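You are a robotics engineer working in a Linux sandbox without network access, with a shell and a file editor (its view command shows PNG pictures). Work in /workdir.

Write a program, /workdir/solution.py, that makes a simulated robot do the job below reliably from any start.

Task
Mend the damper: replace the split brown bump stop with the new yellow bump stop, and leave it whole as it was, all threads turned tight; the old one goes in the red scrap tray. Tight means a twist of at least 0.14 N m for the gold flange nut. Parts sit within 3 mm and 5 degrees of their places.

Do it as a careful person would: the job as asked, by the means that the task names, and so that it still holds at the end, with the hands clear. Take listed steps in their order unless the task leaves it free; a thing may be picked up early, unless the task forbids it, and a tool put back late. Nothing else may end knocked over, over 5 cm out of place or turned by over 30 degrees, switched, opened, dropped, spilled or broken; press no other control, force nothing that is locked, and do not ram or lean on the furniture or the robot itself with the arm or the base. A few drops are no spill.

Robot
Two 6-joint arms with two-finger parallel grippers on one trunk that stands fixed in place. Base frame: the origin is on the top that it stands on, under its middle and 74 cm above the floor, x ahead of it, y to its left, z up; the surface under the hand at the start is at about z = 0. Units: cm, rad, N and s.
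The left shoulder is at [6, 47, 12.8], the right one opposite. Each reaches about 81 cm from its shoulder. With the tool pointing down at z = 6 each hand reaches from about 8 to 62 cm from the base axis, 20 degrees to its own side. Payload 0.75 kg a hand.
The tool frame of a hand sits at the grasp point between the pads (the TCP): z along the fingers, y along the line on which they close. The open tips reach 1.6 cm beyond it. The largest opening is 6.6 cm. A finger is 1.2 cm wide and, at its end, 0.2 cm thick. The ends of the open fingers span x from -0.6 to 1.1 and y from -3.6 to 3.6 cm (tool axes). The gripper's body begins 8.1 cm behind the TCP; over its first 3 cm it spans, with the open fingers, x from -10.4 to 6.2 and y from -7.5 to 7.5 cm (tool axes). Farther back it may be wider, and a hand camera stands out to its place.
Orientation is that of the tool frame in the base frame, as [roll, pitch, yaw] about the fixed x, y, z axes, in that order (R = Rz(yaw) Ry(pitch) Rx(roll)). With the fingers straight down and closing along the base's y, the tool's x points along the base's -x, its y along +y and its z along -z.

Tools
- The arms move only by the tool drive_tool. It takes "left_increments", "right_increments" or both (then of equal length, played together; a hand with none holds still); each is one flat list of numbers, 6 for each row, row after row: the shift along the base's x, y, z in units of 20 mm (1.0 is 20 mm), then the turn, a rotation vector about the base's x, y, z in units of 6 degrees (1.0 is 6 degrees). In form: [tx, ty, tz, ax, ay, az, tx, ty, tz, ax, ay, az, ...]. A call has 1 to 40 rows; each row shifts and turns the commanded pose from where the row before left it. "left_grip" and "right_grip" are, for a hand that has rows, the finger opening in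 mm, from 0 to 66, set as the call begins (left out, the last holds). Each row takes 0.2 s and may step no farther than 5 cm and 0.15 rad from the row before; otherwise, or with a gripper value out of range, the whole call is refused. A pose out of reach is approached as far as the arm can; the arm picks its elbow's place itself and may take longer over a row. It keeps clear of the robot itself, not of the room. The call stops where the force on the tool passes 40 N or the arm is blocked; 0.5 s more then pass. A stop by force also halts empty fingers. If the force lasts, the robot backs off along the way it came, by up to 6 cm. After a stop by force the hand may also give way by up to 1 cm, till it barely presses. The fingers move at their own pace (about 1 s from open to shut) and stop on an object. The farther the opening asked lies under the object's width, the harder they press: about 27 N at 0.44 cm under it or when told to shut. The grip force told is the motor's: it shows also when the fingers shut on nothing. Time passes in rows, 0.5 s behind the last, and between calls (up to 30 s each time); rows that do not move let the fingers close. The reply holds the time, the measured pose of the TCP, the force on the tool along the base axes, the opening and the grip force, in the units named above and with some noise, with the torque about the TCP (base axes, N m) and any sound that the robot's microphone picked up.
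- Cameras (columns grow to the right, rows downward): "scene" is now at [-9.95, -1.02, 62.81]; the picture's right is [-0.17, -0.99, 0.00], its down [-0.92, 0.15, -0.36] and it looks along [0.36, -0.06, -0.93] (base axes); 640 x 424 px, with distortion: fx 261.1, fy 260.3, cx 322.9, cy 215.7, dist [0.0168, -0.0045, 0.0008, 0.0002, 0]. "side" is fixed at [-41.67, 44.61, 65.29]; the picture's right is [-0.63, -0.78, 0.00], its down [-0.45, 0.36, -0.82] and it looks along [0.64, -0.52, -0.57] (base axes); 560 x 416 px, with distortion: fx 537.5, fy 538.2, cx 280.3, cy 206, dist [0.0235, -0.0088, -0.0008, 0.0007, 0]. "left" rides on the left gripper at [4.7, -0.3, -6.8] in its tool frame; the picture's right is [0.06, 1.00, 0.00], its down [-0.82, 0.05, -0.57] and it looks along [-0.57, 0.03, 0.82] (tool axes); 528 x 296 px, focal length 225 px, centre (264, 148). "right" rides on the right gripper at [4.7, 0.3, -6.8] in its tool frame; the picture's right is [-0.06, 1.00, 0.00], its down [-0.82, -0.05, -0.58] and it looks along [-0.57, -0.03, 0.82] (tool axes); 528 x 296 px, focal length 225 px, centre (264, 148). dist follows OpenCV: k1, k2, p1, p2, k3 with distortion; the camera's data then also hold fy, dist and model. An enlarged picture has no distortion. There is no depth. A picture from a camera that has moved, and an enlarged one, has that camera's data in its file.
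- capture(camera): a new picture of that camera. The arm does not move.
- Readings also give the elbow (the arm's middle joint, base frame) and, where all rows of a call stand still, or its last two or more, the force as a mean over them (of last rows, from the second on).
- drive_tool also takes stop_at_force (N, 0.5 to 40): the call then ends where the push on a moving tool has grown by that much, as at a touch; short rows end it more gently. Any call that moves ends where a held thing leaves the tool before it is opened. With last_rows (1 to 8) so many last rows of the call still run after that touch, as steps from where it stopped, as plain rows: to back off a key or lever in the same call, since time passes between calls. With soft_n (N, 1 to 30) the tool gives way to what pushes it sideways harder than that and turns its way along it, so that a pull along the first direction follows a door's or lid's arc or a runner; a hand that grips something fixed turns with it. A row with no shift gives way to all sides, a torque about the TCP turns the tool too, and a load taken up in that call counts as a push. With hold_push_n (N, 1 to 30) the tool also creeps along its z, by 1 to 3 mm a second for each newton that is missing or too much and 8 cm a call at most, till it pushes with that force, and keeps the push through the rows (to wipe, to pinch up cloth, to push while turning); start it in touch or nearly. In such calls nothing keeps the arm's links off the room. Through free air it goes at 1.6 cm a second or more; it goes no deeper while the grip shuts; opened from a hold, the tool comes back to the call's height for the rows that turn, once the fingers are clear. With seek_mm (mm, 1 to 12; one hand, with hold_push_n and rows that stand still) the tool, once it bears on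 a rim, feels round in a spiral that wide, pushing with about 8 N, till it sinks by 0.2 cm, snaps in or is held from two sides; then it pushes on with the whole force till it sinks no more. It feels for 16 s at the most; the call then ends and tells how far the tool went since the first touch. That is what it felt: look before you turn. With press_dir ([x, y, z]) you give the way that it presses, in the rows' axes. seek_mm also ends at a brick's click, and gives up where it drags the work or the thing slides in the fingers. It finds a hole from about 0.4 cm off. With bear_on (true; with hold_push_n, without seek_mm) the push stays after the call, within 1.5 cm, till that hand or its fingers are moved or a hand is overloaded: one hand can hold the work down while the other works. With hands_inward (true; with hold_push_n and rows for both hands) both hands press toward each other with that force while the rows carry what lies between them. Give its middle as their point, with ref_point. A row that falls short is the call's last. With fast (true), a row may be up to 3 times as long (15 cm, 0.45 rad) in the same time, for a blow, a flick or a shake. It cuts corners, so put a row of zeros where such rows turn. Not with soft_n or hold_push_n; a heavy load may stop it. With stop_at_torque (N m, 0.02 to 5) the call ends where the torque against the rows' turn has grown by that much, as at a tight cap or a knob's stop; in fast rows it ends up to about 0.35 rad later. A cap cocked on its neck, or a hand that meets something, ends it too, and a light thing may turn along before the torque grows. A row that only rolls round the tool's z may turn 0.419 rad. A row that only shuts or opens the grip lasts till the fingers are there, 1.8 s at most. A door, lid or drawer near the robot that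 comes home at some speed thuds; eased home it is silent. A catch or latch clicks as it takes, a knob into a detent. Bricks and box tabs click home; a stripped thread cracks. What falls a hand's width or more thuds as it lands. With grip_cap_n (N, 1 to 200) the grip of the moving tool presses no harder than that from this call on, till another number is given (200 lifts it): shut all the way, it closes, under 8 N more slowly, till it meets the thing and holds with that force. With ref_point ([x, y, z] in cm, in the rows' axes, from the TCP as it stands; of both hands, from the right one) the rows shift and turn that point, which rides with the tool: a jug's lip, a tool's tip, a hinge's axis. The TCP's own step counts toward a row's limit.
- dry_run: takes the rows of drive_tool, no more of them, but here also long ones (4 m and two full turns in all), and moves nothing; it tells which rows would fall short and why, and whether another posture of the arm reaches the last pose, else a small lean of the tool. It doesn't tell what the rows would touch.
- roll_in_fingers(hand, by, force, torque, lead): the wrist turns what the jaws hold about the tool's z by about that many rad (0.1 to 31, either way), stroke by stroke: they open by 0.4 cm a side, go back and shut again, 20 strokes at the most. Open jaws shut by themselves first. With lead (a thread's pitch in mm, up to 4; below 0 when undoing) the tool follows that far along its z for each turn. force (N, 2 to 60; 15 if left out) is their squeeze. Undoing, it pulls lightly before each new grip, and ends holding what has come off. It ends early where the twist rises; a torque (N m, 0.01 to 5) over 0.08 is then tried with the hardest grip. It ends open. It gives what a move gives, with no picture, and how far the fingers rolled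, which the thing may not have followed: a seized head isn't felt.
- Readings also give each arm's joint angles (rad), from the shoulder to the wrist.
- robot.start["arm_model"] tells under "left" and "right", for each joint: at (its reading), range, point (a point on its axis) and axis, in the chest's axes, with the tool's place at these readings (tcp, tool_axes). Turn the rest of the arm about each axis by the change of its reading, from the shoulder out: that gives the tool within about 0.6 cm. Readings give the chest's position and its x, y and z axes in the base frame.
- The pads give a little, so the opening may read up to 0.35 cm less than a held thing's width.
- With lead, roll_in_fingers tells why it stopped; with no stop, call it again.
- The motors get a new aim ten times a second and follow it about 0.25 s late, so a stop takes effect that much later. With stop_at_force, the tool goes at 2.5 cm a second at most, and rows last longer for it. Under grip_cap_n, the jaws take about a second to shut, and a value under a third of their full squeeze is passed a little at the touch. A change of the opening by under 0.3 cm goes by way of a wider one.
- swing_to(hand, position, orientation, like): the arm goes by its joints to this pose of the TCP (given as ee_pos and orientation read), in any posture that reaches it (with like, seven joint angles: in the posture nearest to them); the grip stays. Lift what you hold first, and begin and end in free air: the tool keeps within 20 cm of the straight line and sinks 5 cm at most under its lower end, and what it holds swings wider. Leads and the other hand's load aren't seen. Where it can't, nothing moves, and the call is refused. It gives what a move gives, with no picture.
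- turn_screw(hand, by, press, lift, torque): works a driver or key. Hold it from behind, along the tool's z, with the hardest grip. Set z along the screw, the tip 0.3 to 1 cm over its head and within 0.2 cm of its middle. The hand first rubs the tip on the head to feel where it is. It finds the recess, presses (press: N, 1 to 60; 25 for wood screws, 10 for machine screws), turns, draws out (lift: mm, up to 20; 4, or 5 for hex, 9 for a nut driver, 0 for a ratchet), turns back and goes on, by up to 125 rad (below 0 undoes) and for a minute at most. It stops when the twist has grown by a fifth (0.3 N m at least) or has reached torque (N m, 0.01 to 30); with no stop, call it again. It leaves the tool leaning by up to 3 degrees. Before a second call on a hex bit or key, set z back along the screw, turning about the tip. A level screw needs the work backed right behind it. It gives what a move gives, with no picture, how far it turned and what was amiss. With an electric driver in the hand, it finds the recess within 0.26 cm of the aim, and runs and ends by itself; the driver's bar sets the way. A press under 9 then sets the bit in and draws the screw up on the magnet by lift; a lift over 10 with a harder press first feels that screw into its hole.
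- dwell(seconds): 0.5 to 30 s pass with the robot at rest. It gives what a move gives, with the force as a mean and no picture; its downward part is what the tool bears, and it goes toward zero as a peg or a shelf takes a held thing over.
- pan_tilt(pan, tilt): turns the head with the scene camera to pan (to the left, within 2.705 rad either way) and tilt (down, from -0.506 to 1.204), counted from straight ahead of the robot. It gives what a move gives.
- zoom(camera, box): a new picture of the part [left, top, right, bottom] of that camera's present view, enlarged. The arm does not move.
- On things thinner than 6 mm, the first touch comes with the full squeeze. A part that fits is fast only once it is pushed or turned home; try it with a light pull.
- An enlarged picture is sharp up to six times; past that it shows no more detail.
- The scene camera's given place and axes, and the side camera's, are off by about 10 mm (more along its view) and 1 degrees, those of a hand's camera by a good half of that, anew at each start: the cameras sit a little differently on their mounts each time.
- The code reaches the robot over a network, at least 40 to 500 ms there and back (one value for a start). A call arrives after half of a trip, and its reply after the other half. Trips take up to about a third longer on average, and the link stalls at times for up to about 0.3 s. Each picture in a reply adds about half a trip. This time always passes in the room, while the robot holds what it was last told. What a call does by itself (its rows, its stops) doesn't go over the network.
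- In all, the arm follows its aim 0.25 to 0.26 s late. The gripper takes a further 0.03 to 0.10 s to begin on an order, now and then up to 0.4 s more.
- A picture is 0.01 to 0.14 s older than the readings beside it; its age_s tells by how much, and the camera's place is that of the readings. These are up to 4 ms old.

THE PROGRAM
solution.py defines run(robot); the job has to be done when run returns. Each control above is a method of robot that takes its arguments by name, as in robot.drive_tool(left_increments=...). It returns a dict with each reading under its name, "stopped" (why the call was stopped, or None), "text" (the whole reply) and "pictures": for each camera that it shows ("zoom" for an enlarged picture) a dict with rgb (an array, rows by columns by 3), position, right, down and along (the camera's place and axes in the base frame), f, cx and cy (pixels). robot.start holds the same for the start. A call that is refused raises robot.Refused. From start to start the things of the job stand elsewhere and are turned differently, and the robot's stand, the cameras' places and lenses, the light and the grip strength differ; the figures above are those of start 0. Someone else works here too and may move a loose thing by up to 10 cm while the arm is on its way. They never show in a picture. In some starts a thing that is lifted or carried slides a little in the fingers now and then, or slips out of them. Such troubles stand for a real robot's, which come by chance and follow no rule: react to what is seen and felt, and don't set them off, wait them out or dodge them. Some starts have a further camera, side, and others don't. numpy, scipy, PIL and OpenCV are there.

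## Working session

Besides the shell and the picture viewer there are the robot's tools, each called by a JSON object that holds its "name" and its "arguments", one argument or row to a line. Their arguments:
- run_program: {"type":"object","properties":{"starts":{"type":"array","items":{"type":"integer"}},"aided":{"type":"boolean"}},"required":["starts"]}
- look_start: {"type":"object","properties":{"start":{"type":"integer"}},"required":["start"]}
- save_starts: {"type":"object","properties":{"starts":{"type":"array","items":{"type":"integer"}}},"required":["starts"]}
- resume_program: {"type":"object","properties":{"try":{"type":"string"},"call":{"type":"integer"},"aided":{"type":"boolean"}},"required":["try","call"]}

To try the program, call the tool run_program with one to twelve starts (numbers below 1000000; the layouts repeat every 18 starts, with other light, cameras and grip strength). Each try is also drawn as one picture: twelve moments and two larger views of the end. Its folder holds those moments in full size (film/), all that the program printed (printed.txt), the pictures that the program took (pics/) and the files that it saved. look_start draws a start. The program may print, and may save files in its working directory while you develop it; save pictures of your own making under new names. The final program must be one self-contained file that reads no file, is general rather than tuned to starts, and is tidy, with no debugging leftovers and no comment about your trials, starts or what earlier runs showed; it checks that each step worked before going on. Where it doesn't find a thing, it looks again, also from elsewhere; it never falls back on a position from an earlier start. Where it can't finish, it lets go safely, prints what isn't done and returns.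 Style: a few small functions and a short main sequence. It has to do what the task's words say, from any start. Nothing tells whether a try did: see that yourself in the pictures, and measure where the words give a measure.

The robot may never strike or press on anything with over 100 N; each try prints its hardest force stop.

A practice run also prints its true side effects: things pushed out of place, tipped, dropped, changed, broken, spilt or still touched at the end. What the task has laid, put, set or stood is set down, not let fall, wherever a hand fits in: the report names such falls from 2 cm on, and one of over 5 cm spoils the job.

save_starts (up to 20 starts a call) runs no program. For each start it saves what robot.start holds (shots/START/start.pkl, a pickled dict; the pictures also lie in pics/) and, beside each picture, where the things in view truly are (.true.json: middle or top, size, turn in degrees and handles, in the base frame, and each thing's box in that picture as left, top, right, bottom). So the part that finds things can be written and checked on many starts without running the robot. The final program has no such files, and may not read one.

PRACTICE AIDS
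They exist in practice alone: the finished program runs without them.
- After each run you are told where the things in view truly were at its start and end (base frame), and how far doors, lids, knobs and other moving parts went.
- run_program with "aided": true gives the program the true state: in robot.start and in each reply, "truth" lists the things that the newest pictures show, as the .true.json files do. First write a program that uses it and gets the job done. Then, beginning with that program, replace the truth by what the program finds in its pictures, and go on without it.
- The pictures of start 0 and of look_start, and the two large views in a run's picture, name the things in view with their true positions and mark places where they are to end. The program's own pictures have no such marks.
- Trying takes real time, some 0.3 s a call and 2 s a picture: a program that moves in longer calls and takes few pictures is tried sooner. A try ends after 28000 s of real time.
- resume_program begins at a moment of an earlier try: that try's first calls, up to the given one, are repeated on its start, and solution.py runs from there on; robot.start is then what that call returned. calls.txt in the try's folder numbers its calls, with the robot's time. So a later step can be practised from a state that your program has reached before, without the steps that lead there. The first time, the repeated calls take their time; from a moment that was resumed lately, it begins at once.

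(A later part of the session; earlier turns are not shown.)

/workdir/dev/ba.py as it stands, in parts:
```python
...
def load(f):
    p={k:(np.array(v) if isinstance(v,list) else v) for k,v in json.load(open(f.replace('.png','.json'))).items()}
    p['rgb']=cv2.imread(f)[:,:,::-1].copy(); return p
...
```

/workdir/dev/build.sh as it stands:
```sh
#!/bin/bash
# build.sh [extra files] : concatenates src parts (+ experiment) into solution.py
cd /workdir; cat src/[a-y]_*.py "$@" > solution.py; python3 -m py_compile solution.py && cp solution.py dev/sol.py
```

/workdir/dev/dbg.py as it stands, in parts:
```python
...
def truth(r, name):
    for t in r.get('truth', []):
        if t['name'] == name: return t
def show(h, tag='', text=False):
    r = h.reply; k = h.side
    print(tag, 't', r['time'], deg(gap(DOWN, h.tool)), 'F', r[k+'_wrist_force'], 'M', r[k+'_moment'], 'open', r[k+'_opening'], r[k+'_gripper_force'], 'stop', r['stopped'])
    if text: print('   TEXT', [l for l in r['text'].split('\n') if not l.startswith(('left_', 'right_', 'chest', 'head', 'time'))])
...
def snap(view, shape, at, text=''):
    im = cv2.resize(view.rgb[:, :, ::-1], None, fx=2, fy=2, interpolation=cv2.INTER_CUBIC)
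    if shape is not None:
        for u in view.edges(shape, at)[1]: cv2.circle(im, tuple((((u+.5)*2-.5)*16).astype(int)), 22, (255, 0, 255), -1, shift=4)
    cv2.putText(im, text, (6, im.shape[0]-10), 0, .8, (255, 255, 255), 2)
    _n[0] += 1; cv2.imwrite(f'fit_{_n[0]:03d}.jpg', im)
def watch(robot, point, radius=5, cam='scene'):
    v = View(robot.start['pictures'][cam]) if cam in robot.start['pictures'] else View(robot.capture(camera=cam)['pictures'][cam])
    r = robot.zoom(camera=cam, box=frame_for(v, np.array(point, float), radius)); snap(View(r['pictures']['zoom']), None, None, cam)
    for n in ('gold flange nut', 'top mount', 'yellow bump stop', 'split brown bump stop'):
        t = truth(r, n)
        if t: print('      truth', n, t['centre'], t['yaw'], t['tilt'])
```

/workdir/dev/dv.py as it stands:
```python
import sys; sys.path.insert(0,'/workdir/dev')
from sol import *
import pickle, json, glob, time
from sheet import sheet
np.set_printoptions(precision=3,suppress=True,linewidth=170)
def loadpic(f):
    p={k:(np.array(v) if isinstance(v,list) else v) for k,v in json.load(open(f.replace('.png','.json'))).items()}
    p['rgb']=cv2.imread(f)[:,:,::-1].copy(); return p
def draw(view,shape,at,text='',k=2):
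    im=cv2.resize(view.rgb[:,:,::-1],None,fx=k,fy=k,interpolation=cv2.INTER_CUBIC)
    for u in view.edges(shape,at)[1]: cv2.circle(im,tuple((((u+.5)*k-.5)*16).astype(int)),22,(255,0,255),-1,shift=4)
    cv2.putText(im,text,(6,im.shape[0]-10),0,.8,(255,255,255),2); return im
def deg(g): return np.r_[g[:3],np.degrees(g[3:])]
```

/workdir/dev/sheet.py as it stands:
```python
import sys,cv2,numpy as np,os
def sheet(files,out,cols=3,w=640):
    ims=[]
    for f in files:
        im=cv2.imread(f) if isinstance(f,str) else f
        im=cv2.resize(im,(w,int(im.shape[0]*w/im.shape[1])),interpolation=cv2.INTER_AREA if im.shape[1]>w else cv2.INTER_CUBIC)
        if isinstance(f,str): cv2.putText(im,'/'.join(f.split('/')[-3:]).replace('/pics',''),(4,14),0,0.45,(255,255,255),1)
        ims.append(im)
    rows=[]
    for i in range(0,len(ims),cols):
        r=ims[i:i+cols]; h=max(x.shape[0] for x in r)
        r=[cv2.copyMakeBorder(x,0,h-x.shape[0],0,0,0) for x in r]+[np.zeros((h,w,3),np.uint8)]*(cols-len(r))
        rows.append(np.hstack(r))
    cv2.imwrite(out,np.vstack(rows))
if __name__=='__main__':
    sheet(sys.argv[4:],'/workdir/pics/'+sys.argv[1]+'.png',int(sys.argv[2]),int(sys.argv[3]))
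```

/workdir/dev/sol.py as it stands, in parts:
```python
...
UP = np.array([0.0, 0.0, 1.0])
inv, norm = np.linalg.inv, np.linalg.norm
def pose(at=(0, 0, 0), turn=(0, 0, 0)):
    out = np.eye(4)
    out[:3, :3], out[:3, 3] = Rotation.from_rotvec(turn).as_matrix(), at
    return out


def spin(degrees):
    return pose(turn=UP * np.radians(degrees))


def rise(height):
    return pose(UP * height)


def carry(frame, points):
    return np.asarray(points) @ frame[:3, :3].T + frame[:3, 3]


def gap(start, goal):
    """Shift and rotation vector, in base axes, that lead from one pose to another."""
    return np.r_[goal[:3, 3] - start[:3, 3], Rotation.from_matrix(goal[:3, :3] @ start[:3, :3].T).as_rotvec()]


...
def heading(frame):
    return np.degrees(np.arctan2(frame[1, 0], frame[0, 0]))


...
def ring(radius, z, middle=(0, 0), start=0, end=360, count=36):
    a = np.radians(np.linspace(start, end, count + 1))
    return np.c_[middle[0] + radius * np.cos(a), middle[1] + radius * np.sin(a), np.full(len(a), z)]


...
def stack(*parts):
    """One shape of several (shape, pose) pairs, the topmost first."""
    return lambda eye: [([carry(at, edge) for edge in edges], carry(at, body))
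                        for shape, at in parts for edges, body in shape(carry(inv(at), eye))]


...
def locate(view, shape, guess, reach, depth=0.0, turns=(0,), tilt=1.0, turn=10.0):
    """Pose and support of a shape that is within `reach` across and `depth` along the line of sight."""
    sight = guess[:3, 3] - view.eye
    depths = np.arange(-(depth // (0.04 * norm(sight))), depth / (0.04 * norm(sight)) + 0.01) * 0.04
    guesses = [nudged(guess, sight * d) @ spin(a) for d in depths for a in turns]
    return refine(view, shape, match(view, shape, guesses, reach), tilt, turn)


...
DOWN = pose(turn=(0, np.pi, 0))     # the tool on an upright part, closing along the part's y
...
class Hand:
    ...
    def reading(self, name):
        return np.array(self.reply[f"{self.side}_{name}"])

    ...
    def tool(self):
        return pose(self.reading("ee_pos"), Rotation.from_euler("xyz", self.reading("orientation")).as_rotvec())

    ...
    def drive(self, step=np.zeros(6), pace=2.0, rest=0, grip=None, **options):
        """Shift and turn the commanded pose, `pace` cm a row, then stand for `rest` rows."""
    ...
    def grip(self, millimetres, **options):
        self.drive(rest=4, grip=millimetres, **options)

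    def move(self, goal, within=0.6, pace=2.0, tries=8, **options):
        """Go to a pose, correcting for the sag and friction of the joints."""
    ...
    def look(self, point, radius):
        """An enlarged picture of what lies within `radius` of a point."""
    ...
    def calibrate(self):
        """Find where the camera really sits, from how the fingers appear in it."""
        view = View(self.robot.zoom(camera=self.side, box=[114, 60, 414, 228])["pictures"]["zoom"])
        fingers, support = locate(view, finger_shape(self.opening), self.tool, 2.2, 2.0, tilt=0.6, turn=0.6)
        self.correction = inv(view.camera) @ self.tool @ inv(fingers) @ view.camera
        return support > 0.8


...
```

{"name": "run_program", "arguments": {
  "starts": [0],
  "aided": true
}}

```text
start 0: the program ran to its end; ended at 345 s after 54 calls; force stops 0; side effects: none; picture: runs/008_start0/film.png
truly, at the start (base frame, cm): yellow bump stop middle [25.5, -19.5, 2.8], turned -28.0 degrees; top mount middle [18.0, 0.0, 9.2], turned -90.0 degrees; gold flange nut middle [18.0, 0.0, 10.9], turned -90.0 degrees; split brown bump stop middle [18.0, 0.0, 4.6], turned -90.0 degrees; scrap top [19.5, 24.0, 0.4], turned -90.0 degrees; leaflet middle [45.5, -11.2, 13.3], turned -74.0 degrees; red scrap tray middle [19.5, 24.0, 1.8], turned -90.0 degrees
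truly, at the end (base frame, cm): yellow bump stop middle [25.5, -19.5, 2.8], turned -28.0 degrees; top mount middle [18.0, 0.0, 9.2], turned -90.0 degrees; gold flange nut middle [18.0, 0.0, 11.9], turned 63.0 degrees; split brown bump stop middle [18.0, 0.0, 4.6], turned -90.0 degrees; scrap top [19.5, 24.0, 0.4], turned -90.0 degrees; red scrap tray middle [19.5, 24.0, 1.8], turned -90.0 degrees; leaflet middle [45.5, -11.2, 13.3], turned -74.0 degrees; carton of spacers middle [50.5, 52.0, 2.1], turned -83.0 degrees
open 6.55 0.1 stop None
   TEXT ['fingers rolled: -4.241', 'strokes: 4']
dict_keys(['stopped', 'text', 'time', 'left_ee_pos', 'left_orientation', 'left_wrist_force', 'left_mean force', 'left_moment', 'left_opening', 'left_gripper_force', 'left_joint angles', 'left_elbow', 'right_ee_pos', 'right_orientation', 'right_wrist_force', 'right_mean force', 'right_moment', 'right_opening', 'right_gripper_force', 'right_joint angles', 'right_elbow', 'chest position', 'chest axes', 'head pan, tilt', 'fingers rolled', 'strokes', 'truth', 'pictures'])
      truth gold flange nut [18.0, 0.0, 11.9] 63.0 0
      truth top mount [18.0, 0.0, 9.2] -90.0 0
      truth yellow bump stop [25.5, -19.5, 2.8] -28.0 0
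      truth split brown bump stop [18.0, 0.0, 4.6] -90.0 0
roll t 337.1 [17.77  0.19 14.1   2.37  2.01 90.09] F [0.4, -0.6, -1.2] M [0.04, -0.03, -0.02] open 0.0 3.2 stop the jaws are shut, and hold nothing
   TEXT ['fingers rolled: 0.0', 'strokes: 0', 'stopped: the jaws are shut, and hold nothing']
dict_keys(['stopped', 'text', 'time', 'left_ee_pos', 'left_orientation', 'left_wrist_force', 'left_mean force', 'left_moment', 'left_opening', 'left_gripper_force', 'left_joint angles', 'left_elbow', 'right_ee_pos', 'right_orientation', 'right_wrist_force', 'right_mean force', 'right_moment', 'right_opening', 'right_gripper_force', 'right_joint angles', 'right_elbow', 'chest position', 'chest axes', 'head pan, tilt', 'fingers rolled', 'strokes', 'truth', 'pictures'])
      truth gold flange nut [18.0, 0.0, 11.9] 63.0 0
      truth top mount [18.0, 0.0, 9.2] -90.0 0
      truth yellow bump stop [25.5, -19.5, 2.8] -28.0 0
      truth split brown bump stop [18.0, 0.0, 4.6] -90.0 0
up t 338.9 [17.74  0.2  15.91  2.23  2.24 90.25] F [-1.6, -2.0, -1.8] M [0.11, -0.04, 0.01] open 0.0 3.1 stop None
   TEXT ["right joints allow a turn about the tool's z of: [3.316, -2.793]"]
      truth gold flange nut [18.0, 0.0, 11.9] 63.0 0
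      truth top mount [18.0, 0.0, 9.2] -90.0 0
      truth yellow bump stop [25.5, -19.5, 2.8] -28.0 0
      truth split brown bump stop [18.0, 0.0, 4.6] -90.0 0
up t 343.2 [17.64  0.39 16.56 -0.19  0.41 -3.3 ] F [1.1, 5.3, 1.6] M [-0.1, 0.02, -0.01] open 0.0 2.7 stop None
   TEXT ["right joints allow a turn about the tool's z of: [1.571, -4.363]"]
      truth gold flange nut [18.0, 0.0, 11.9] 63.0 0
      truth top mount [18.0, 0.0, 9.2] -90.0 0
      truth yellow bump stop [25.5, -19.5, 2.8] -28.0 0
      truth split brown bump stop [18.0, 0.0, 4.6] -90.0 0
```

```bash
cd /workdir; grep -v "truth [tys]" runs/008_start0/printed.txt | tail -n +14 | cut -c1-330; python3 dev/sheet.py a 3 560 $(ls runs/008_start0/fit_*.jpg | tail -n 9)
```

```text
roll t 99.5 [  17.73    0.25   12.65   -0.63    1.13 -134.79] F [-0.6, -4.0, -0.8] M [0.11, -0.05, 0.01] open 2.66 0.0 stop None
   TEXT ['fingers rolled: -18.151', 'strokes: 6']
dict_keys(['stopped', 'text', 'time', 'left_ee_pos', 'left_orientation', 'left_wrist_force', 'left_mean force', 'left_moment', 'left_opening', 'left_gripper_force', 'left_joint angles', 'left_elbow', 'right_ee_pos', 'right_orientation', 'right_wrist_force', 'right_mean force', 'right_moment', 'right_opening', 'right_gripper_forc
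      truth gold flange nut [18.0, 0.0, 11.4] -133.0 0
roll t 173.4 [  17.69    0.27   12.93   -0.82    1.07 -137.2 ] F [-0.5, -2.4, -0.6] M [0.11, -0.06, -0.01] open 3.0 0.1 stop None
   TEXT ['fingers rolled: -15.708', 'strokes: 6']
dict_keys(['stopped', 'text', 'time', 'left_ee_pos', 'left_orientation', 'left_wrist_force', 'left_mean force', 'left_moment', 'left_opening', 'left_gripper_force', 'left_joint angles', 'left_elbow', 'right_ee_pos', 'right_orientation', 'right_wrist_force', 'right_mean force', 'right_moment', 'right_opening', 'right_gripper_forc
      truth gold flange nut [18.0, 0.0, 11.8] 44.0 0
roll t 267.9 [17.7   0.08 13.37  1.85  1.6  87.4 ] F [-1.2, -2.3, -1.8] M [0.12, -0.05, 0.01] open 6.58 0.0 stop None
   TEXT ['fingers rolled: -11.205', 'strokes: 6']
dict_keys(['stopped', 'text', 'time', 'left_ee_pos', 'left_orientation', 'left_wrist_force', 'left_mean force', 'left_moment', 'left_opening', 'left_gripper_force', 'left_joint angles', 'left_elbow', 'right_ee_pos', 'right_orientation', 'right_wrist_force', 'right_mean force', 'right_moment', 'right_opening', 'right_gripper_forc
      truth gold flange nut [18.0, 0.0, 11.9] -90.0 0
roll t 332.9 [17.76  0.17 14.04  2.28  2.1  90.09] F [-0.6, -1.1, -1.5] M [0.12, -0.03, -0.01] open 6.55 0.1 stop None
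   TEXT ['fingers rolled: -4.241', 'strokes: 4']
dict_keys(['stopped', 'text', 'time', 'left_ee_pos', 'left_orientation', 'left_wrist_force', 'left_mean force', 'left_moment', 'left_opening', 'left_gripper_force', 'left_joint angles', 'left_elbow', 'right_ee_pos', 'right_orientation', 'right_wrist_force', 'right_mean force', 'right_moment', 'right_opening', 'right_gripper_forc
      truth gold flange nut [18.0, 0.0, 11.9] 63.0 0
roll t 337.1 [17.77  0.19 14.1   2.37  2.01 90.09] F [0.4, -0.6, -1.2] M [0.04, -0.03, -0.02] open 0.0 3.2 stop the jaws are shut, and hold nothing
   TEXT ['fingers rolled: 0.0', 'strokes: 0', 'stopped: the jaws are shut, and hold nothing']
dict_keys(['stopped', 'text', 'time', 'left_ee_pos', 'left_orientation', 'left_wrist_force', 'left_mean force', 'left_moment', 'left_opening', 'left_gripper_force', 'left_joint angles', 'left_elbow', 'right_ee_pos', 'right_orientation', 'right_wrist_force', 'right_mean force', 'right_moment', 'right_opening', 'right_gripper_forc
      truth gold flange nut [18.0, 0.0, 11.9] 63.0 0
up t 338.9 [17.74  0.2  15.91  2.23  2.24 90.25] F [-1.6, -2.0, -1.8] M [0.11, -0.04, 0.01] open 0.0 3.1 stop None
   TEXT ["right joints allow a turn about the tool's z of: [3.316, -2.793]"]
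      truth gold flange nut [18.0, 0.0, 11.9] 63.0 0
up t 343.2 [17.64  0.39 16.56 -0.19  0.41 -3.3 ] F [1.1, 5.3, 1.6] M [-0.1, 0.02, -0.01] open 0.0 2.7 stop None
   TEXT ["right joints allow a turn about the tool's z of: [1.571, -4.363]"]
      truth gold flange nut [18.0, 0.0, 11.9] 63.0 0
```

View /workdir/pics/a.png

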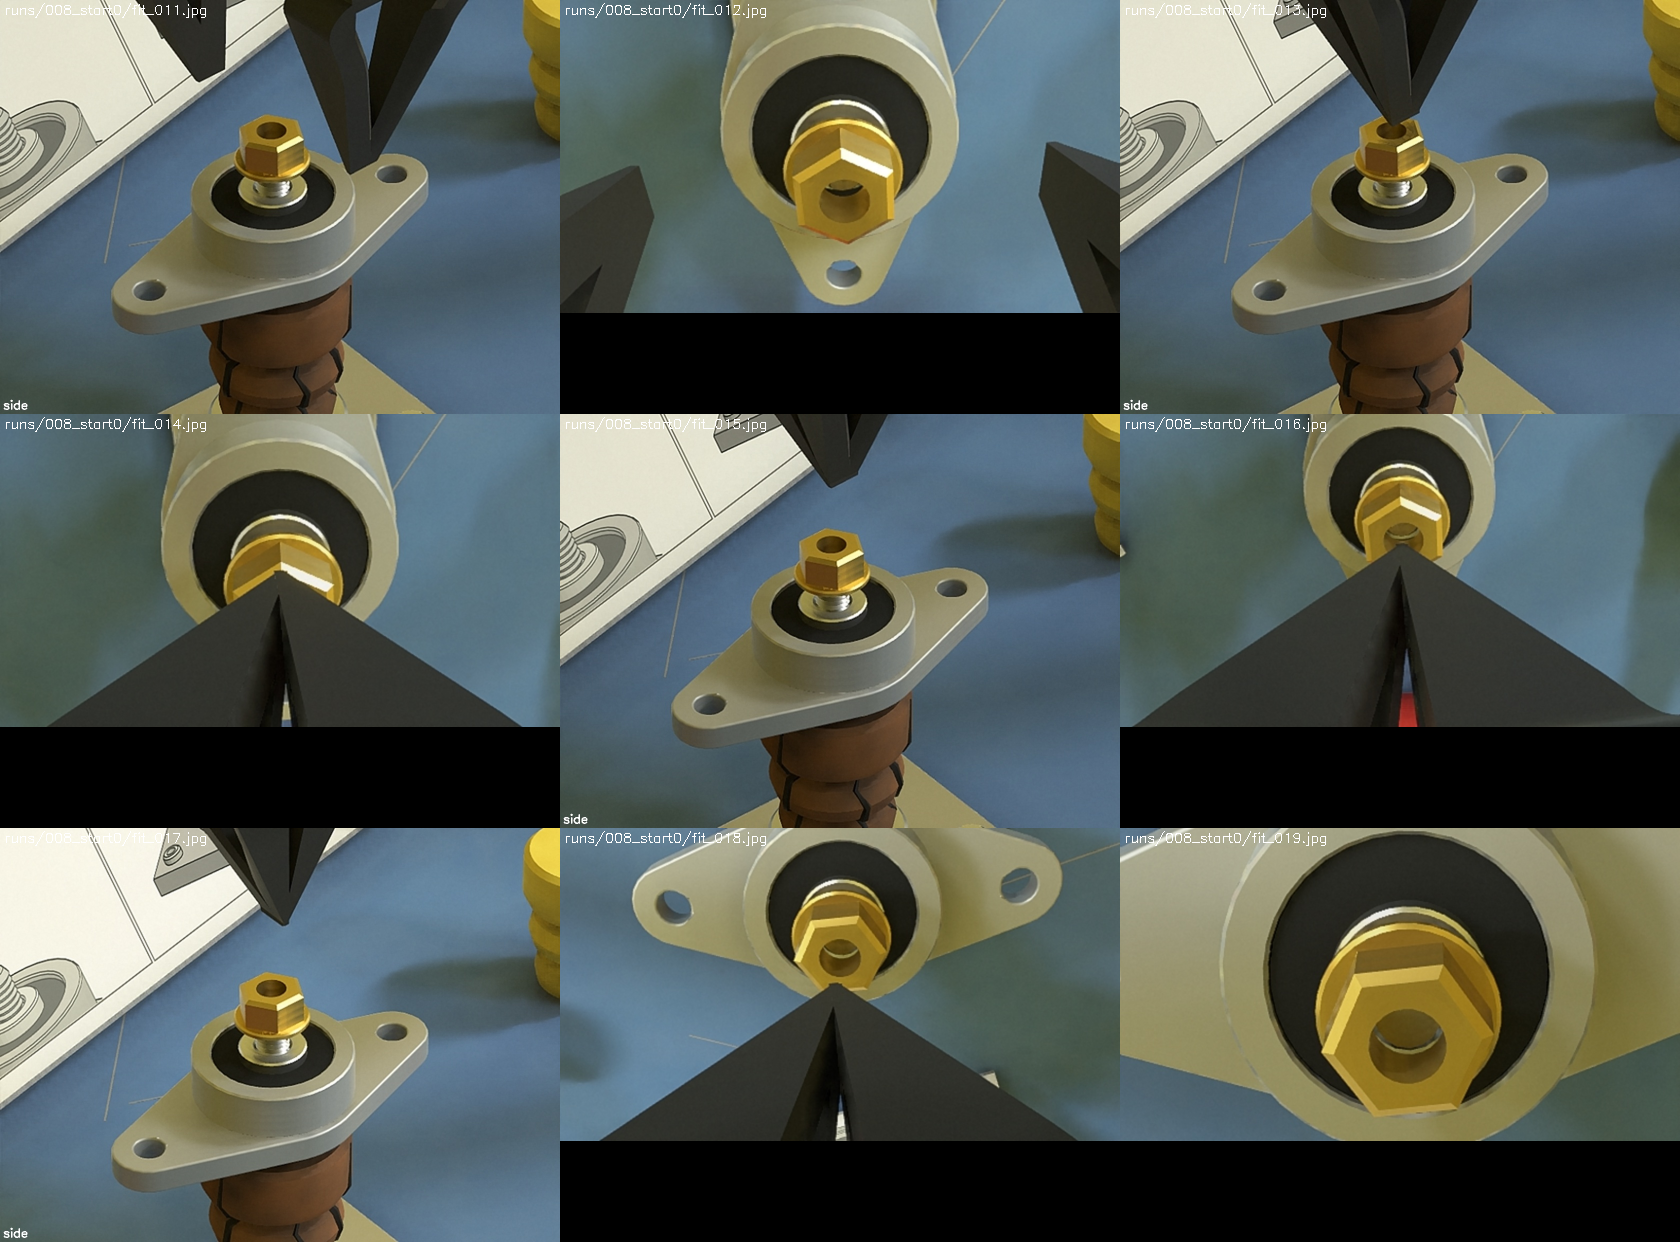

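```bash
cd /workdir
cat > dev/e6.py <<'E'
def roll(h, angle, rate=0.4, **options):
    count = int(np.ceil(abs(angle) / rate))
    row = np.r_[0, 0, 0, np.degrees(h.tool[:3, 2] * angle) / 6 / count]
    h.reply = h.robot.drive_tool(right_increments=row.tolist() * count, **options)
def wrist(h): return h.reading('joint angles')[-1]
def rel(R, at):
    m = inv(at) @ R.tool
    return np.r_[m[:3, 3], np.degrees(m[:2, 2])]
def run(robot):
    R, L = Hand(robot, 'right'), Hand(robot, 'left')
    c = np.array(truth(robot.start, 'gold flange nut')['centre']) * [1, 1, 0]
    L.move(pose([22, 30, 26]) @ DOWN, 2)
    print(R.calibrate())
    whole = stack((nut_shape, rise(.4)), (mount_shape, rise(-2)), (foot_shape, rise(-10))); top = pose(c) @ rise(10)
    R.move(top @ rise(9) @ DOWN, grip=28)
    for h, reach in ((9, 3), (5, 1)):
        R.move(top @ rise(h) @ DOWN, 0.3, pace=1)
        v = R.look(top[:3, 3] - UP * 1.5, 5.5)
        top, sup = locate(v, whole, top, reach, reach / 2, tilt=6, turn=6)
    base = top @ rise(-10); nut = rise(10.4); rest = stack((mount_shape, rise(8)), (foot_shape, np.eye(4)))
    for k in range(10):
        now = heading(inv(base @ nut) @ R.tool @ inv(DOWN))
        want = now - np.degrees(2.85 - wrist(R)); yaw = np.ceil(want / 60) * 60
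        roll(R, np.radians(now - yaw))
        for i in range(3):
            e = R.move(base @ nut @ spin(yaw) @ rise(1.95) @ DOWN, .08, pace=1, tries=10)
            v = R.look(carry(base, [0, 0, 9]), 5.5)
            n, s2 = locate(v, nut_shape, base @ nut, .4, .4, turns=(-20, -10, 0, 10, 20, 30), tilt=.3)
            v.screens.append(carry(n, ring(1.1, .2)))
            v.screens.append(carry(n, ring(1.1, 1.1)))
            base, s1 = locate(v, rest, base, .5, 0, tilt=1, turn=2)
            m = inv(base) @ n; nut = rise(m[2, 3]) @ spin(heading(m))
            print(k, 'err', round(e, 2), 'nut', m[:3, 3], round(heading(m), 1), round(s1, 2), round(s2, 2), 'tool', rel(R, base @ nut), 'q7', wrist(R), R.reply['time'])
            if norm(gap(R.tool, base @ nut @ spin(yaw) @ rise(1.95) @ DOWN)[:3]) < .15: break
        snap(v, rest, base)
        R.grip(0); show(R, ' grip'); z0 = R.tool[2, 3]
        a = -2.85 - wrist(R)
        if k == 0:
            for j in range(6): roll(R, -.02); show(R, '  loosen')
            a += .12
        roll(R, a); show(R, ' rolled'); print('     ', rel(R, base))
        nut = nut @ spin(-np.degrees(a)) @ rise(-a / 2 / np.pi * .15)
        if nut[2, 3] > 11.2:
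            for j in range(4): R.drive([0, 0, .3]); show(R, '  pull')
            if R.tool[2, 3] - z0 > .6: break
            R.drive([0, 0, -1.2])
        R.grip(28)
    R.move(base @ rise(16) @ DOWN); show(R, 'up', True); watch(robot, c + [0, 0, 12], 3, cam='side'); snap(R.look(R.tool[:3, 3] - UP*3, 3), None, None)
    pickle.dump((R.correction, base), open('state.pkl', 'wb'))
E
dev/build.sh dev/dbg.py dev/e6.py
```

```text
(no output)
```

{"name": "run_program", "arguments": {
  "starts": [0,9],
  "aided": true
}}

```text
start 0: the program crashed; ended at 101 s after 75 calls; force stops 0; side effects: none; picture: runs/009_start0/film.png
truly, at the start (base frame, cm): yellow bump stop middle [25.5, -19.5, 2.8], turned -28.0 degrees; top mount middle [18.0, 0.0, 9.2], turned -90.0 degrees; gold flange nut middle [18.0, 0.0, 10.9], turned -90.0 degrees; split brown bump stop middle [18.0, 0.0, 4.6], turned -90.0 degrees; scrap top [19.5, 24.0, 0.4], turned -90.0 degrees; leaflet middle [45.5, -11.2, 13.3], turned -74.0 degrees; red scrap tray middle [19.5, 24.0, 1.8], turned -90.0 degrees
truly, at the end (base frame, cm): yellow bump stop middle [25.5, -19.5, 2.8], turned -28.0 degrees; top mount middle [18.0, 0.0, 9.2], turned -91.0 degrees; gold flange nut middle [18.0, 0.0, 11.7], turned -89.0 degrees; split brown bump stop middle [18.0, 0.0, 4.6], turned -90.0 degrees; scrap top [19.5, 24.0, 0.4], turned -90.0 degrees; red scrap tray middle [19.5, 24.0, 1.8], turned -90.0 degrees; leaflet middle [45.5, -11.2, 13.3], turned -74.0 degrees; carton of spacers middle [50.5, 52.0, 2.1], turned -83.0 degrees
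op None
      [ 0.07  0.13 13.09  1.53 -0.83]
3 err 0.07 nut [-0.04  0.07 10.92] -176.9 0.97 0.84 tool [ 0.01  0.01  1.91 -0.36 -0.23] q7 2.517 67.9
 grip t 70.1 [ 17.7    0.24  12.69   0.47   1.08 -68.67] F [1.9, 6.9, -0.1] M [-0.02, 0.04, 0.1] open 1.62 27.3 stop None
 rolled t 73.5 [  17.7     0.39   13.08    1.33   -0.66 -121.39] F [1.5, 8.7, 2.3] M [-0.1, -0.07, -0.03] open 1.62 27.3 stop None
      [ 0.07  0.1  13.23  2.06 -0.44]
4 err 0.04 nut [-0.03  0.06 10.99] 121.1 0.94 0.87 tool [ 0.02  0.03  2.02 -0.51  0.24] q7 2.257 79.4
 grip t 81.9 [ 17.63   0.34  12.86   0.19   0.84 -53.66] F [1.3, 7.4, -0.3] M [-0.09, 0.01, 0.0] open 1.62 26.7 stop None
 rolled t 85.2 [  17.71    0.42   13.11    0.94   -1.12 -121.61] F [1.4, 8.3, 1.5] M [-0.11, -0.05, -0.01] open 1.62 27.2 stop None
      [ 0.07  0.15 13.26  1.83 -1.06]
5 err 0.04 nut [-0.02  0.07 11.16] 63.3 0.96 0.85 tool [-0.01 -0.05  1.96  0.28 -0.35] q7 2.55 91.2
 grip t 93.4 [ 17.66   0.23  12.92   0.75   0.89 -70.28] F [2.4, 7.0, 0.1] M [-0.04, 0.01, 0.02] open 1.62 27.3 stop None
 rolled t 96.8 [  17.69    0.35   13.2     1.21   -0.88 -121.39] F [0.6, 5.2, 3.7] M [-0.12, -0.06, 0.02] open 1.62 26.9 stop None
      [ 0.09  0.05 13.36  2.07 -0.8 ]
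  pull t 97.6 [  17.69    0.35   13.21    1.21   -0.72 -121.16] F [1.2, 5.7, -5.2] M [0.04, -0.03, -0.01] open 1.62 27.1 stop None
  pull t 98.4 [  17.69    0.35   13.21    1.21   -0.72 -121.16] F [0.9, 4.6, -13.4] M [0.22, -0.04, -0.04] open 1.62 27.5 stop None
  pull t 99.3 [  17.64    0.29   13.37    0.9    -0.9  -121.21] F [0.9, 3.5, -13.1] M [0.22, -0.04, -0.01] open 1.62 26.9 stop None
  pull t 100.1 [  17.29    0.32   13.92    0.59   -0.75 -120.87] F [-1.0, 0.6, -1.4] M [0.1, -0.17, 0.01] open 0.81 0.0 stop None
Traceback (most recent call last):
  File "solution.py", line 381, in run
    R.move(base @ rise(16) @ DOWN); show(R, 'up', True); watch(robot, c + [0, 0, 12], 3, cam='side'); snap(R.look(R.tool[:3, 3] - UP*3, 3), None, None)
    ~~~~~~^^^^^^^^^^^^^^^^^^^^^^^^
  File "solution.py", line 283, in move
    raise Trouble(f"the {self.side} hand was stopped: {self.reply['stopped']}")
<run_path>.Trouble: the right hand was stopped: stopped in row 1 (right hand): the held thing left the tool; the commanded pose is now the measured one

start 9: the program ran to its end; ended at 154 s after 107 calls; force stops 0; side effects: dp nut is still touched; picture: runs/009_start9/film.png
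truly, at the start (base frame, cm): yellow bump stop middle [23.4, -17.3, 2.8], turned 62.0 degrees; top mount middle [18.0, -10.0, 9.2], turned -90.0 degrees; gold flange nut middle [18.0, -10.0, 10.9], turned -90.0 degrees; split brown bump stop middle [18.0, -10.0, 4.6], turned -90.0 degrees; scrap top [19.5, 14.0, 0.4], turned -90.0 degrees; leaflet middle [47.0, -5.9, 13.3], turned -98.0 degrees; red scrap tray middle [19.5, 14.0, 1.8], turned -90.0 degrees; carton of split pins middle [59.0, -52.0, 1.5], turned -94.0 degrees
truly, at the end (base frame, cm): yellow bump stop middle [23.4, -17.3, 2.8], turned 62.0 degrees; top mount middle [18.0, -10.0, 9.2], turned -90.0 degrees; gold flange nut middle [17.6, -9.9, 13.2], turned 159.0 degrees; split brown bump stop middle [18.0, -10.0, 4.6], turned -90.0 degrees; scrap top [19.5, 14.0, 0.4], turned -90.0 degrees; red scrap tray middle [19.5, 14.0, 1.8], turned -90.0 degrees; leaflet middle [47.0, -5.9, 13.3], turned -98.0 degrees; carton of spacers middle [50.5, 42.0, 2.1], turned -83.0 degrees; carton of bushes middle [59.5, 33.0, 1.8], turned -92.0 degrees
3.67 -127.14] F [0.1, 5.7, -15.8] M [0.22, -0.01, 0.0] open 1.58 30.7 stop None
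6 err 0.08 nut [-0.01  0.06 11.26] -4.0 0.94 0.87 tool [ 0.05 -0.1   1.89 -0.11  0.02] q7 2.189 117.3
 grip t 119.8 [ 17.12  -9.89  13.46   0.7    5.44 -56.06] F [1.4, 1.7, -0.3] M [0.0, 0.0, 0.01] open 1.62 31.4 stop None
 rolled t 123.1 [  16.85   -9.78   13.67   -3.17    3.57 -127.95] F [-1.1, 1.4, 0.8] M [-0.13, -0.02, -0.01] open 1.58 30.9 stop None
      [-0.24 -0.01 13.36  0.71 -1.38]
  pull t 124.0 [  16.85   -9.78   13.68   -3.17    3.57 -127.89] F [0.5, 2.4, -5.8] M [0.03, -0.02, -0.01] open 1.58 31.4 stop None
  pull t 125.0 [  16.85   -9.78   13.69   -3.17    3.57 -127.89] F [-0.2, 3.1, -13.9] M [0.23, -0.02, 0.0] open 1.58 30.6 stop None
  pull t 125.9 [  16.82   -9.83   13.79   -3.36    3.47 -127.84] F [0.2, 4.6, -14.5] M [0.22, -0.01, -0.03] open 1.62 30.5 stop None
  pull t 126.9 [  16.8    -9.84   13.93   -3.56    3.37 -127.67] F [-1.1, 4.9, -16.9] M [0.25, 0.05, -0.01] open 1.62 31.2 stop None
7 err 0.04 nut [ 0.01  0.04 11.3 ] -64.0 0.94 0.89 tool [-0.07  0.01  1.99 -0.12  0.11] q7 2.595 135.7
 grip t 138.1 [ 16.97  -9.73  13.65  -0.21   5.83 -79.2 ] F [1.2, 4.9, 0.0] M [-0.03, 0.03, -0.01] open 1.58 30.9 stop None
 rolled t 141.6 [  16.95   -9.69   13.66   -2.73    4.2  -128.73] F [0.8, 5.1, -1.0] M [-0.15, 0.02, -0.21] open 1.62 30.4 stop None
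      [-0.14  0.12 13.3   0.87 -0.87]
  pull t 142.5 [  16.96   -9.74   13.71   -2.56    4.42 -127.69] F [-0.7, 3.9, -0.9] M [0.14, 0.06, -0.01] open 1.62 30.4 stop None
  pull t 143.4 [  16.92   -9.85   13.88   -2.77    4.15 -127.24] F [-0.8, 1.2, -2.4] M [0.17, -0.03, -0.05] open 1.62 31.1 stop None
  pull t 144.3 [  16.95   -9.91   14.15   -2.76    4.15 -127.36] F [-0.1, 1.2, -2.6] M [0.13, 0.0, -0.01] open 1.62 30.9 stop None
  pull t 145.3 [  16.97   -9.89   14.47   -2.83    4.11 -127.24] F [0.3, 0.3, -2.4] M [0.13, 0.0, -0.05] open 1.62 31.1 stop None
up t 153.0 [  16.44   -9.65   14.93   -1.      3.45 -112.62] F [0.9, 1.9, -1.8] M [0.03, 0.06, -0.01] open 1.62 31.2 stop None
   TEXT ['right hand out of reach, approached as far as the arm can: row 1 (row 1: joint 6 at its end (1 is at the shoulder); short by 0.2 cm and 0.122 rad)', "right joints allow a turn about the tool's z of: [6.109, 0.0]"]
      truth gold flange nut [17.6, -9.9, 13.2] 159.0 1
      truth top mount [18.0, -10.0, 9.2] -90.0 0
      truth yellow bump stop [23.4, -17.3, 2.8] 62.0 0
      truth split brown bump stop [18.0, -10.0, 4.6] -90.0 0
```

```bash
cd /workdir
python3 - <<'E'
import pickle,numpy as np
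for s in range(18):
    d=pickle.load(open(f'/workdir/shots/{s}/start.pkl','rb')); print(s,d['left_orientation'],d['right_orientation'],d['right_joint angles'][-1])
E
python3 dev/sheet.py a 3 560 $(ls runs/009_start9/fit_*.jpg | tail -n 3) $(ls runs/009_start0/fit_*.jpg | tail -n 3)
```

```text
0 [3.129, -0.005, 3.138] [-3.129, -0.007, -3.136] 1.044
1 [3.142, -0.011, 3.14] [-3.133, -0.009, -3.138] 0.649
2 [3.128, -0.01, 3.136] [-3.133, -0.009, -3.138] 0.876
3 [3.128, -0.005, 3.134] [-3.131, -0.009, -3.14] 0.852
4 [3.14, -0.011, 3.138] [-3.135, -0.009, -3.14] 0.63
5 [3.129, -0.007, 3.136] [-3.128, -0.007, -3.138] 1.065
6 [3.128, -0.007, 3.136] [-3.133, -0.008, -3.138] 0.649
7 [3.13, -0.007, 3.138] [-3.129, -0.01, -3.136] 0.878
8 [3.13, -0.009, 3.138] [-3.131, -0.011, -3.136] 0.869
9 [3.128, -0.009, 3.138] [-3.134, -0.012, -3.138] 0.67
10 [3.128, -0.007, 3.138] [-3.134, -0.012, -3.135] 0.665
11 [3.129, -0.009, 3.138] [-3.128, -0.009, -3.136] 1.072
12 [3.127, -0.007, 3.138] [-3.133, -0.009, -3.136] 0.855
13 [3.14, -0.014, 3.142] [-3.135, -0.011, -3.138] 0.504
14 [3.128, -0.007, 3.137] [-3.133, -0.009, -3.138] 0.88
15 [3.129, -0.008, 3.137] [-3.129, -0.011, -3.136] 0.897
16 [3.129, -0.011, 3.136] [-3.133, -0.009, -3.138] 0.871
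17 [3.126, -0.009, 3.138] [-3.133, -0.011, -3.14] 0.677
```

View /workdir/pics/a.png

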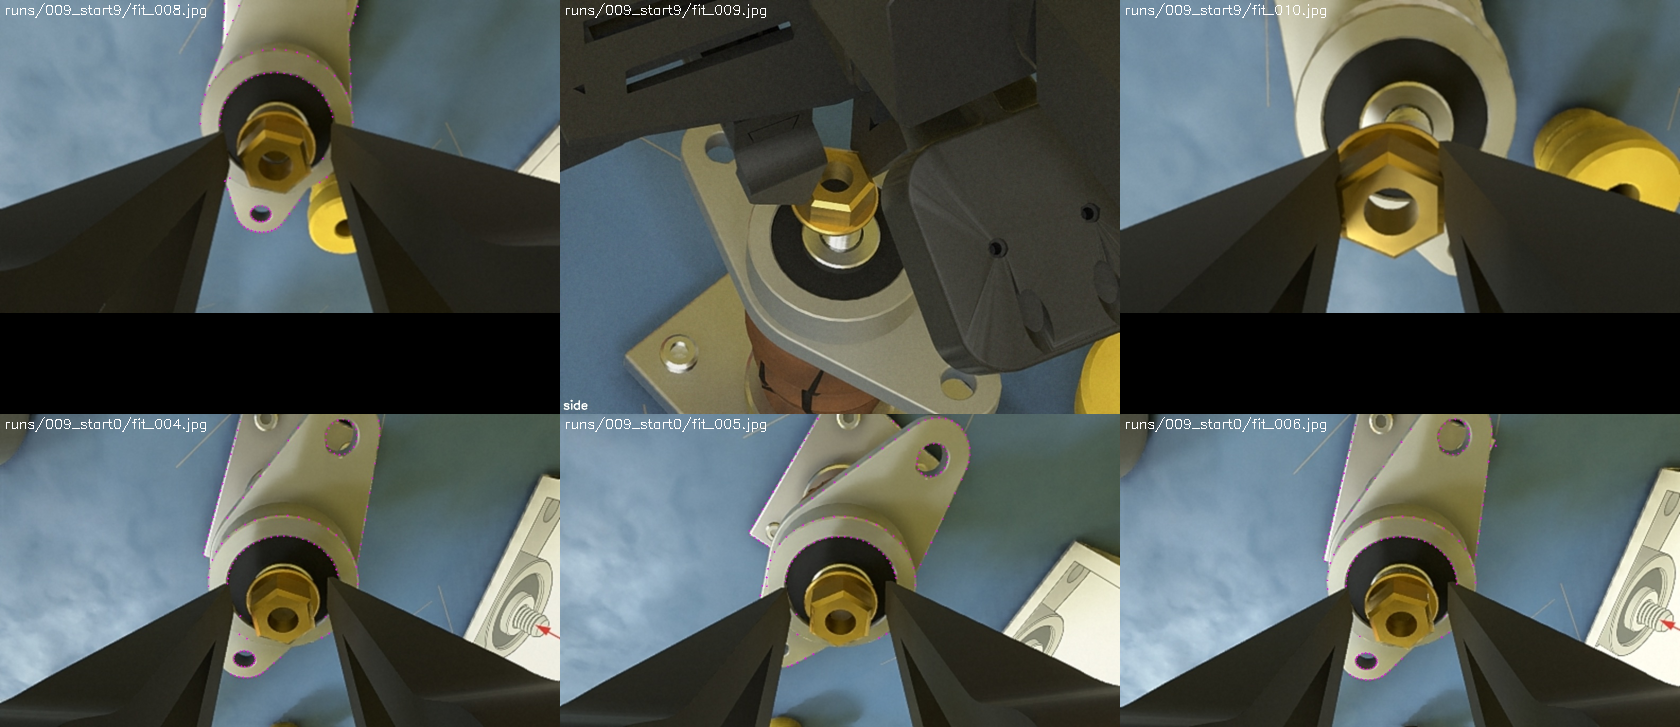

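```bash
cd /workdir; grep -h -B1 -A1 loosen runs/009_start*/printed.txt | cut -c1-150; cat src/d_hand.py | wc -l
```

```text
 grip t 30.5 [ 17.7    0.28  12.45   0.62   0.82 -63.23] F [0.7, 0.9, -0.6] M [0.08, -0.05, 0.02] open 1.62 27.4 stop None
  loosen t 31.3 [ 17.7    0.28  12.45   0.62   0.82 -63.12] F [1.3, 2.3, 0.4] M [0.07, 0.02, -0.04] open 1.62 26.8 stop None
  loosen t 32.1 [ 17.71   0.27  12.45   0.64   0.88 -62.14] F [0.8, 1.6, -0.1] M [0.05, -0.07, -0.13] open 1.62 27.3 stop None
  loosen t 33.0 [ 17.71   0.27  12.45   0.63   0.88 -60.71] F [0.8, 1.8, 0.6] M [0.06, -0.05, -0.15] open 1.62 27.0 stop None
  loosen t 33.8 [ 17.72   0.27  12.45   0.6    1.24 -59.62] F [0.5, 1.9, 0.5] M [0.07, -0.1, -0.11] open 1.62 26.7 stop None
  loosen t 34.6 [ 17.72   0.27  12.45   0.59   1.25 -58.59] F [1.2, 1.1, 0.4] M [0.08, 0.0, -0.1] open 1.62 26.8 stop None
  loosen t 35.4 [ 17.72   0.27  12.45   0.57   1.25 -57.1 ] F [1.2, 2.3, -0.4] M [0.03, -0.03, -0.11] open 1.62 27.1 stop None
 rolled t 38.7 [  17.68    0.3    12.58   -0.24   -0.01 -121.39] F [1.2, 3.6, 7.1] M [-0.16, 0.0, -0.07] open 1.62 26.9 stop None
--
 grip t 28.9 [ 16.99  -9.77  12.75   0.11   5.13 -64.07] F [-0.7, -2.9, 1.5] M [-0.01, 0.04, -0.02] open 1.58 31.3 stop None
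  loosen t 29.8 [ 16.99  -9.77  12.75   0.11   5.13 -63.96] F [-1.3, -4.9, -0.5] M [0.1, -0.01, -0.13] open 1.58 31.2 stop None
  loosen t 30.8 [ 16.99  -9.76  12.75   0.08   5.13 -63.39] F [-1.1, -4.8, -0.5] M [0.11, -0.06, -0.17] open 1.58 31.1 stop None
  loosen t 31.8 [ 16.99  -9.76  12.76   0.12   5.05 -61.85] F [-0.2, -0.1, 2.3] M [-0.21, 0.05, -0.11] open 1.58 30.5 stop None
  loosen t 32.7 [ 16.99  -9.76  12.75   0.22   5.09 -60.47] F [-1.7, -4.7, -0.6] M [0.18, -0.05, -0.11] open 1.58 30.8 stop None
  loosen t 33.6 [ 16.99  -9.75  12.76   0.18   5.08 -59.5 ] F [-0.6, -0.6, 3.2] M [-0.21, 0.06, -0.11] open 1.58 30.4 stop None
  loosen t 34.5 [ 16.99  -9.75  12.76   0.32   5.09 -57.9 ] F [0.1, -0.9, 2.8] M [-0.12, -0.05, -0.06] open 1.58 30.8 stop None
 rolled t 37.8 [  16.9    -9.75   12.79   -3.21    3.15 -127.79] F [-0.7, -2.3, 6.6] M [-0.13, 0.07, -0.03] open 1.62 31.0 stop None
78
```

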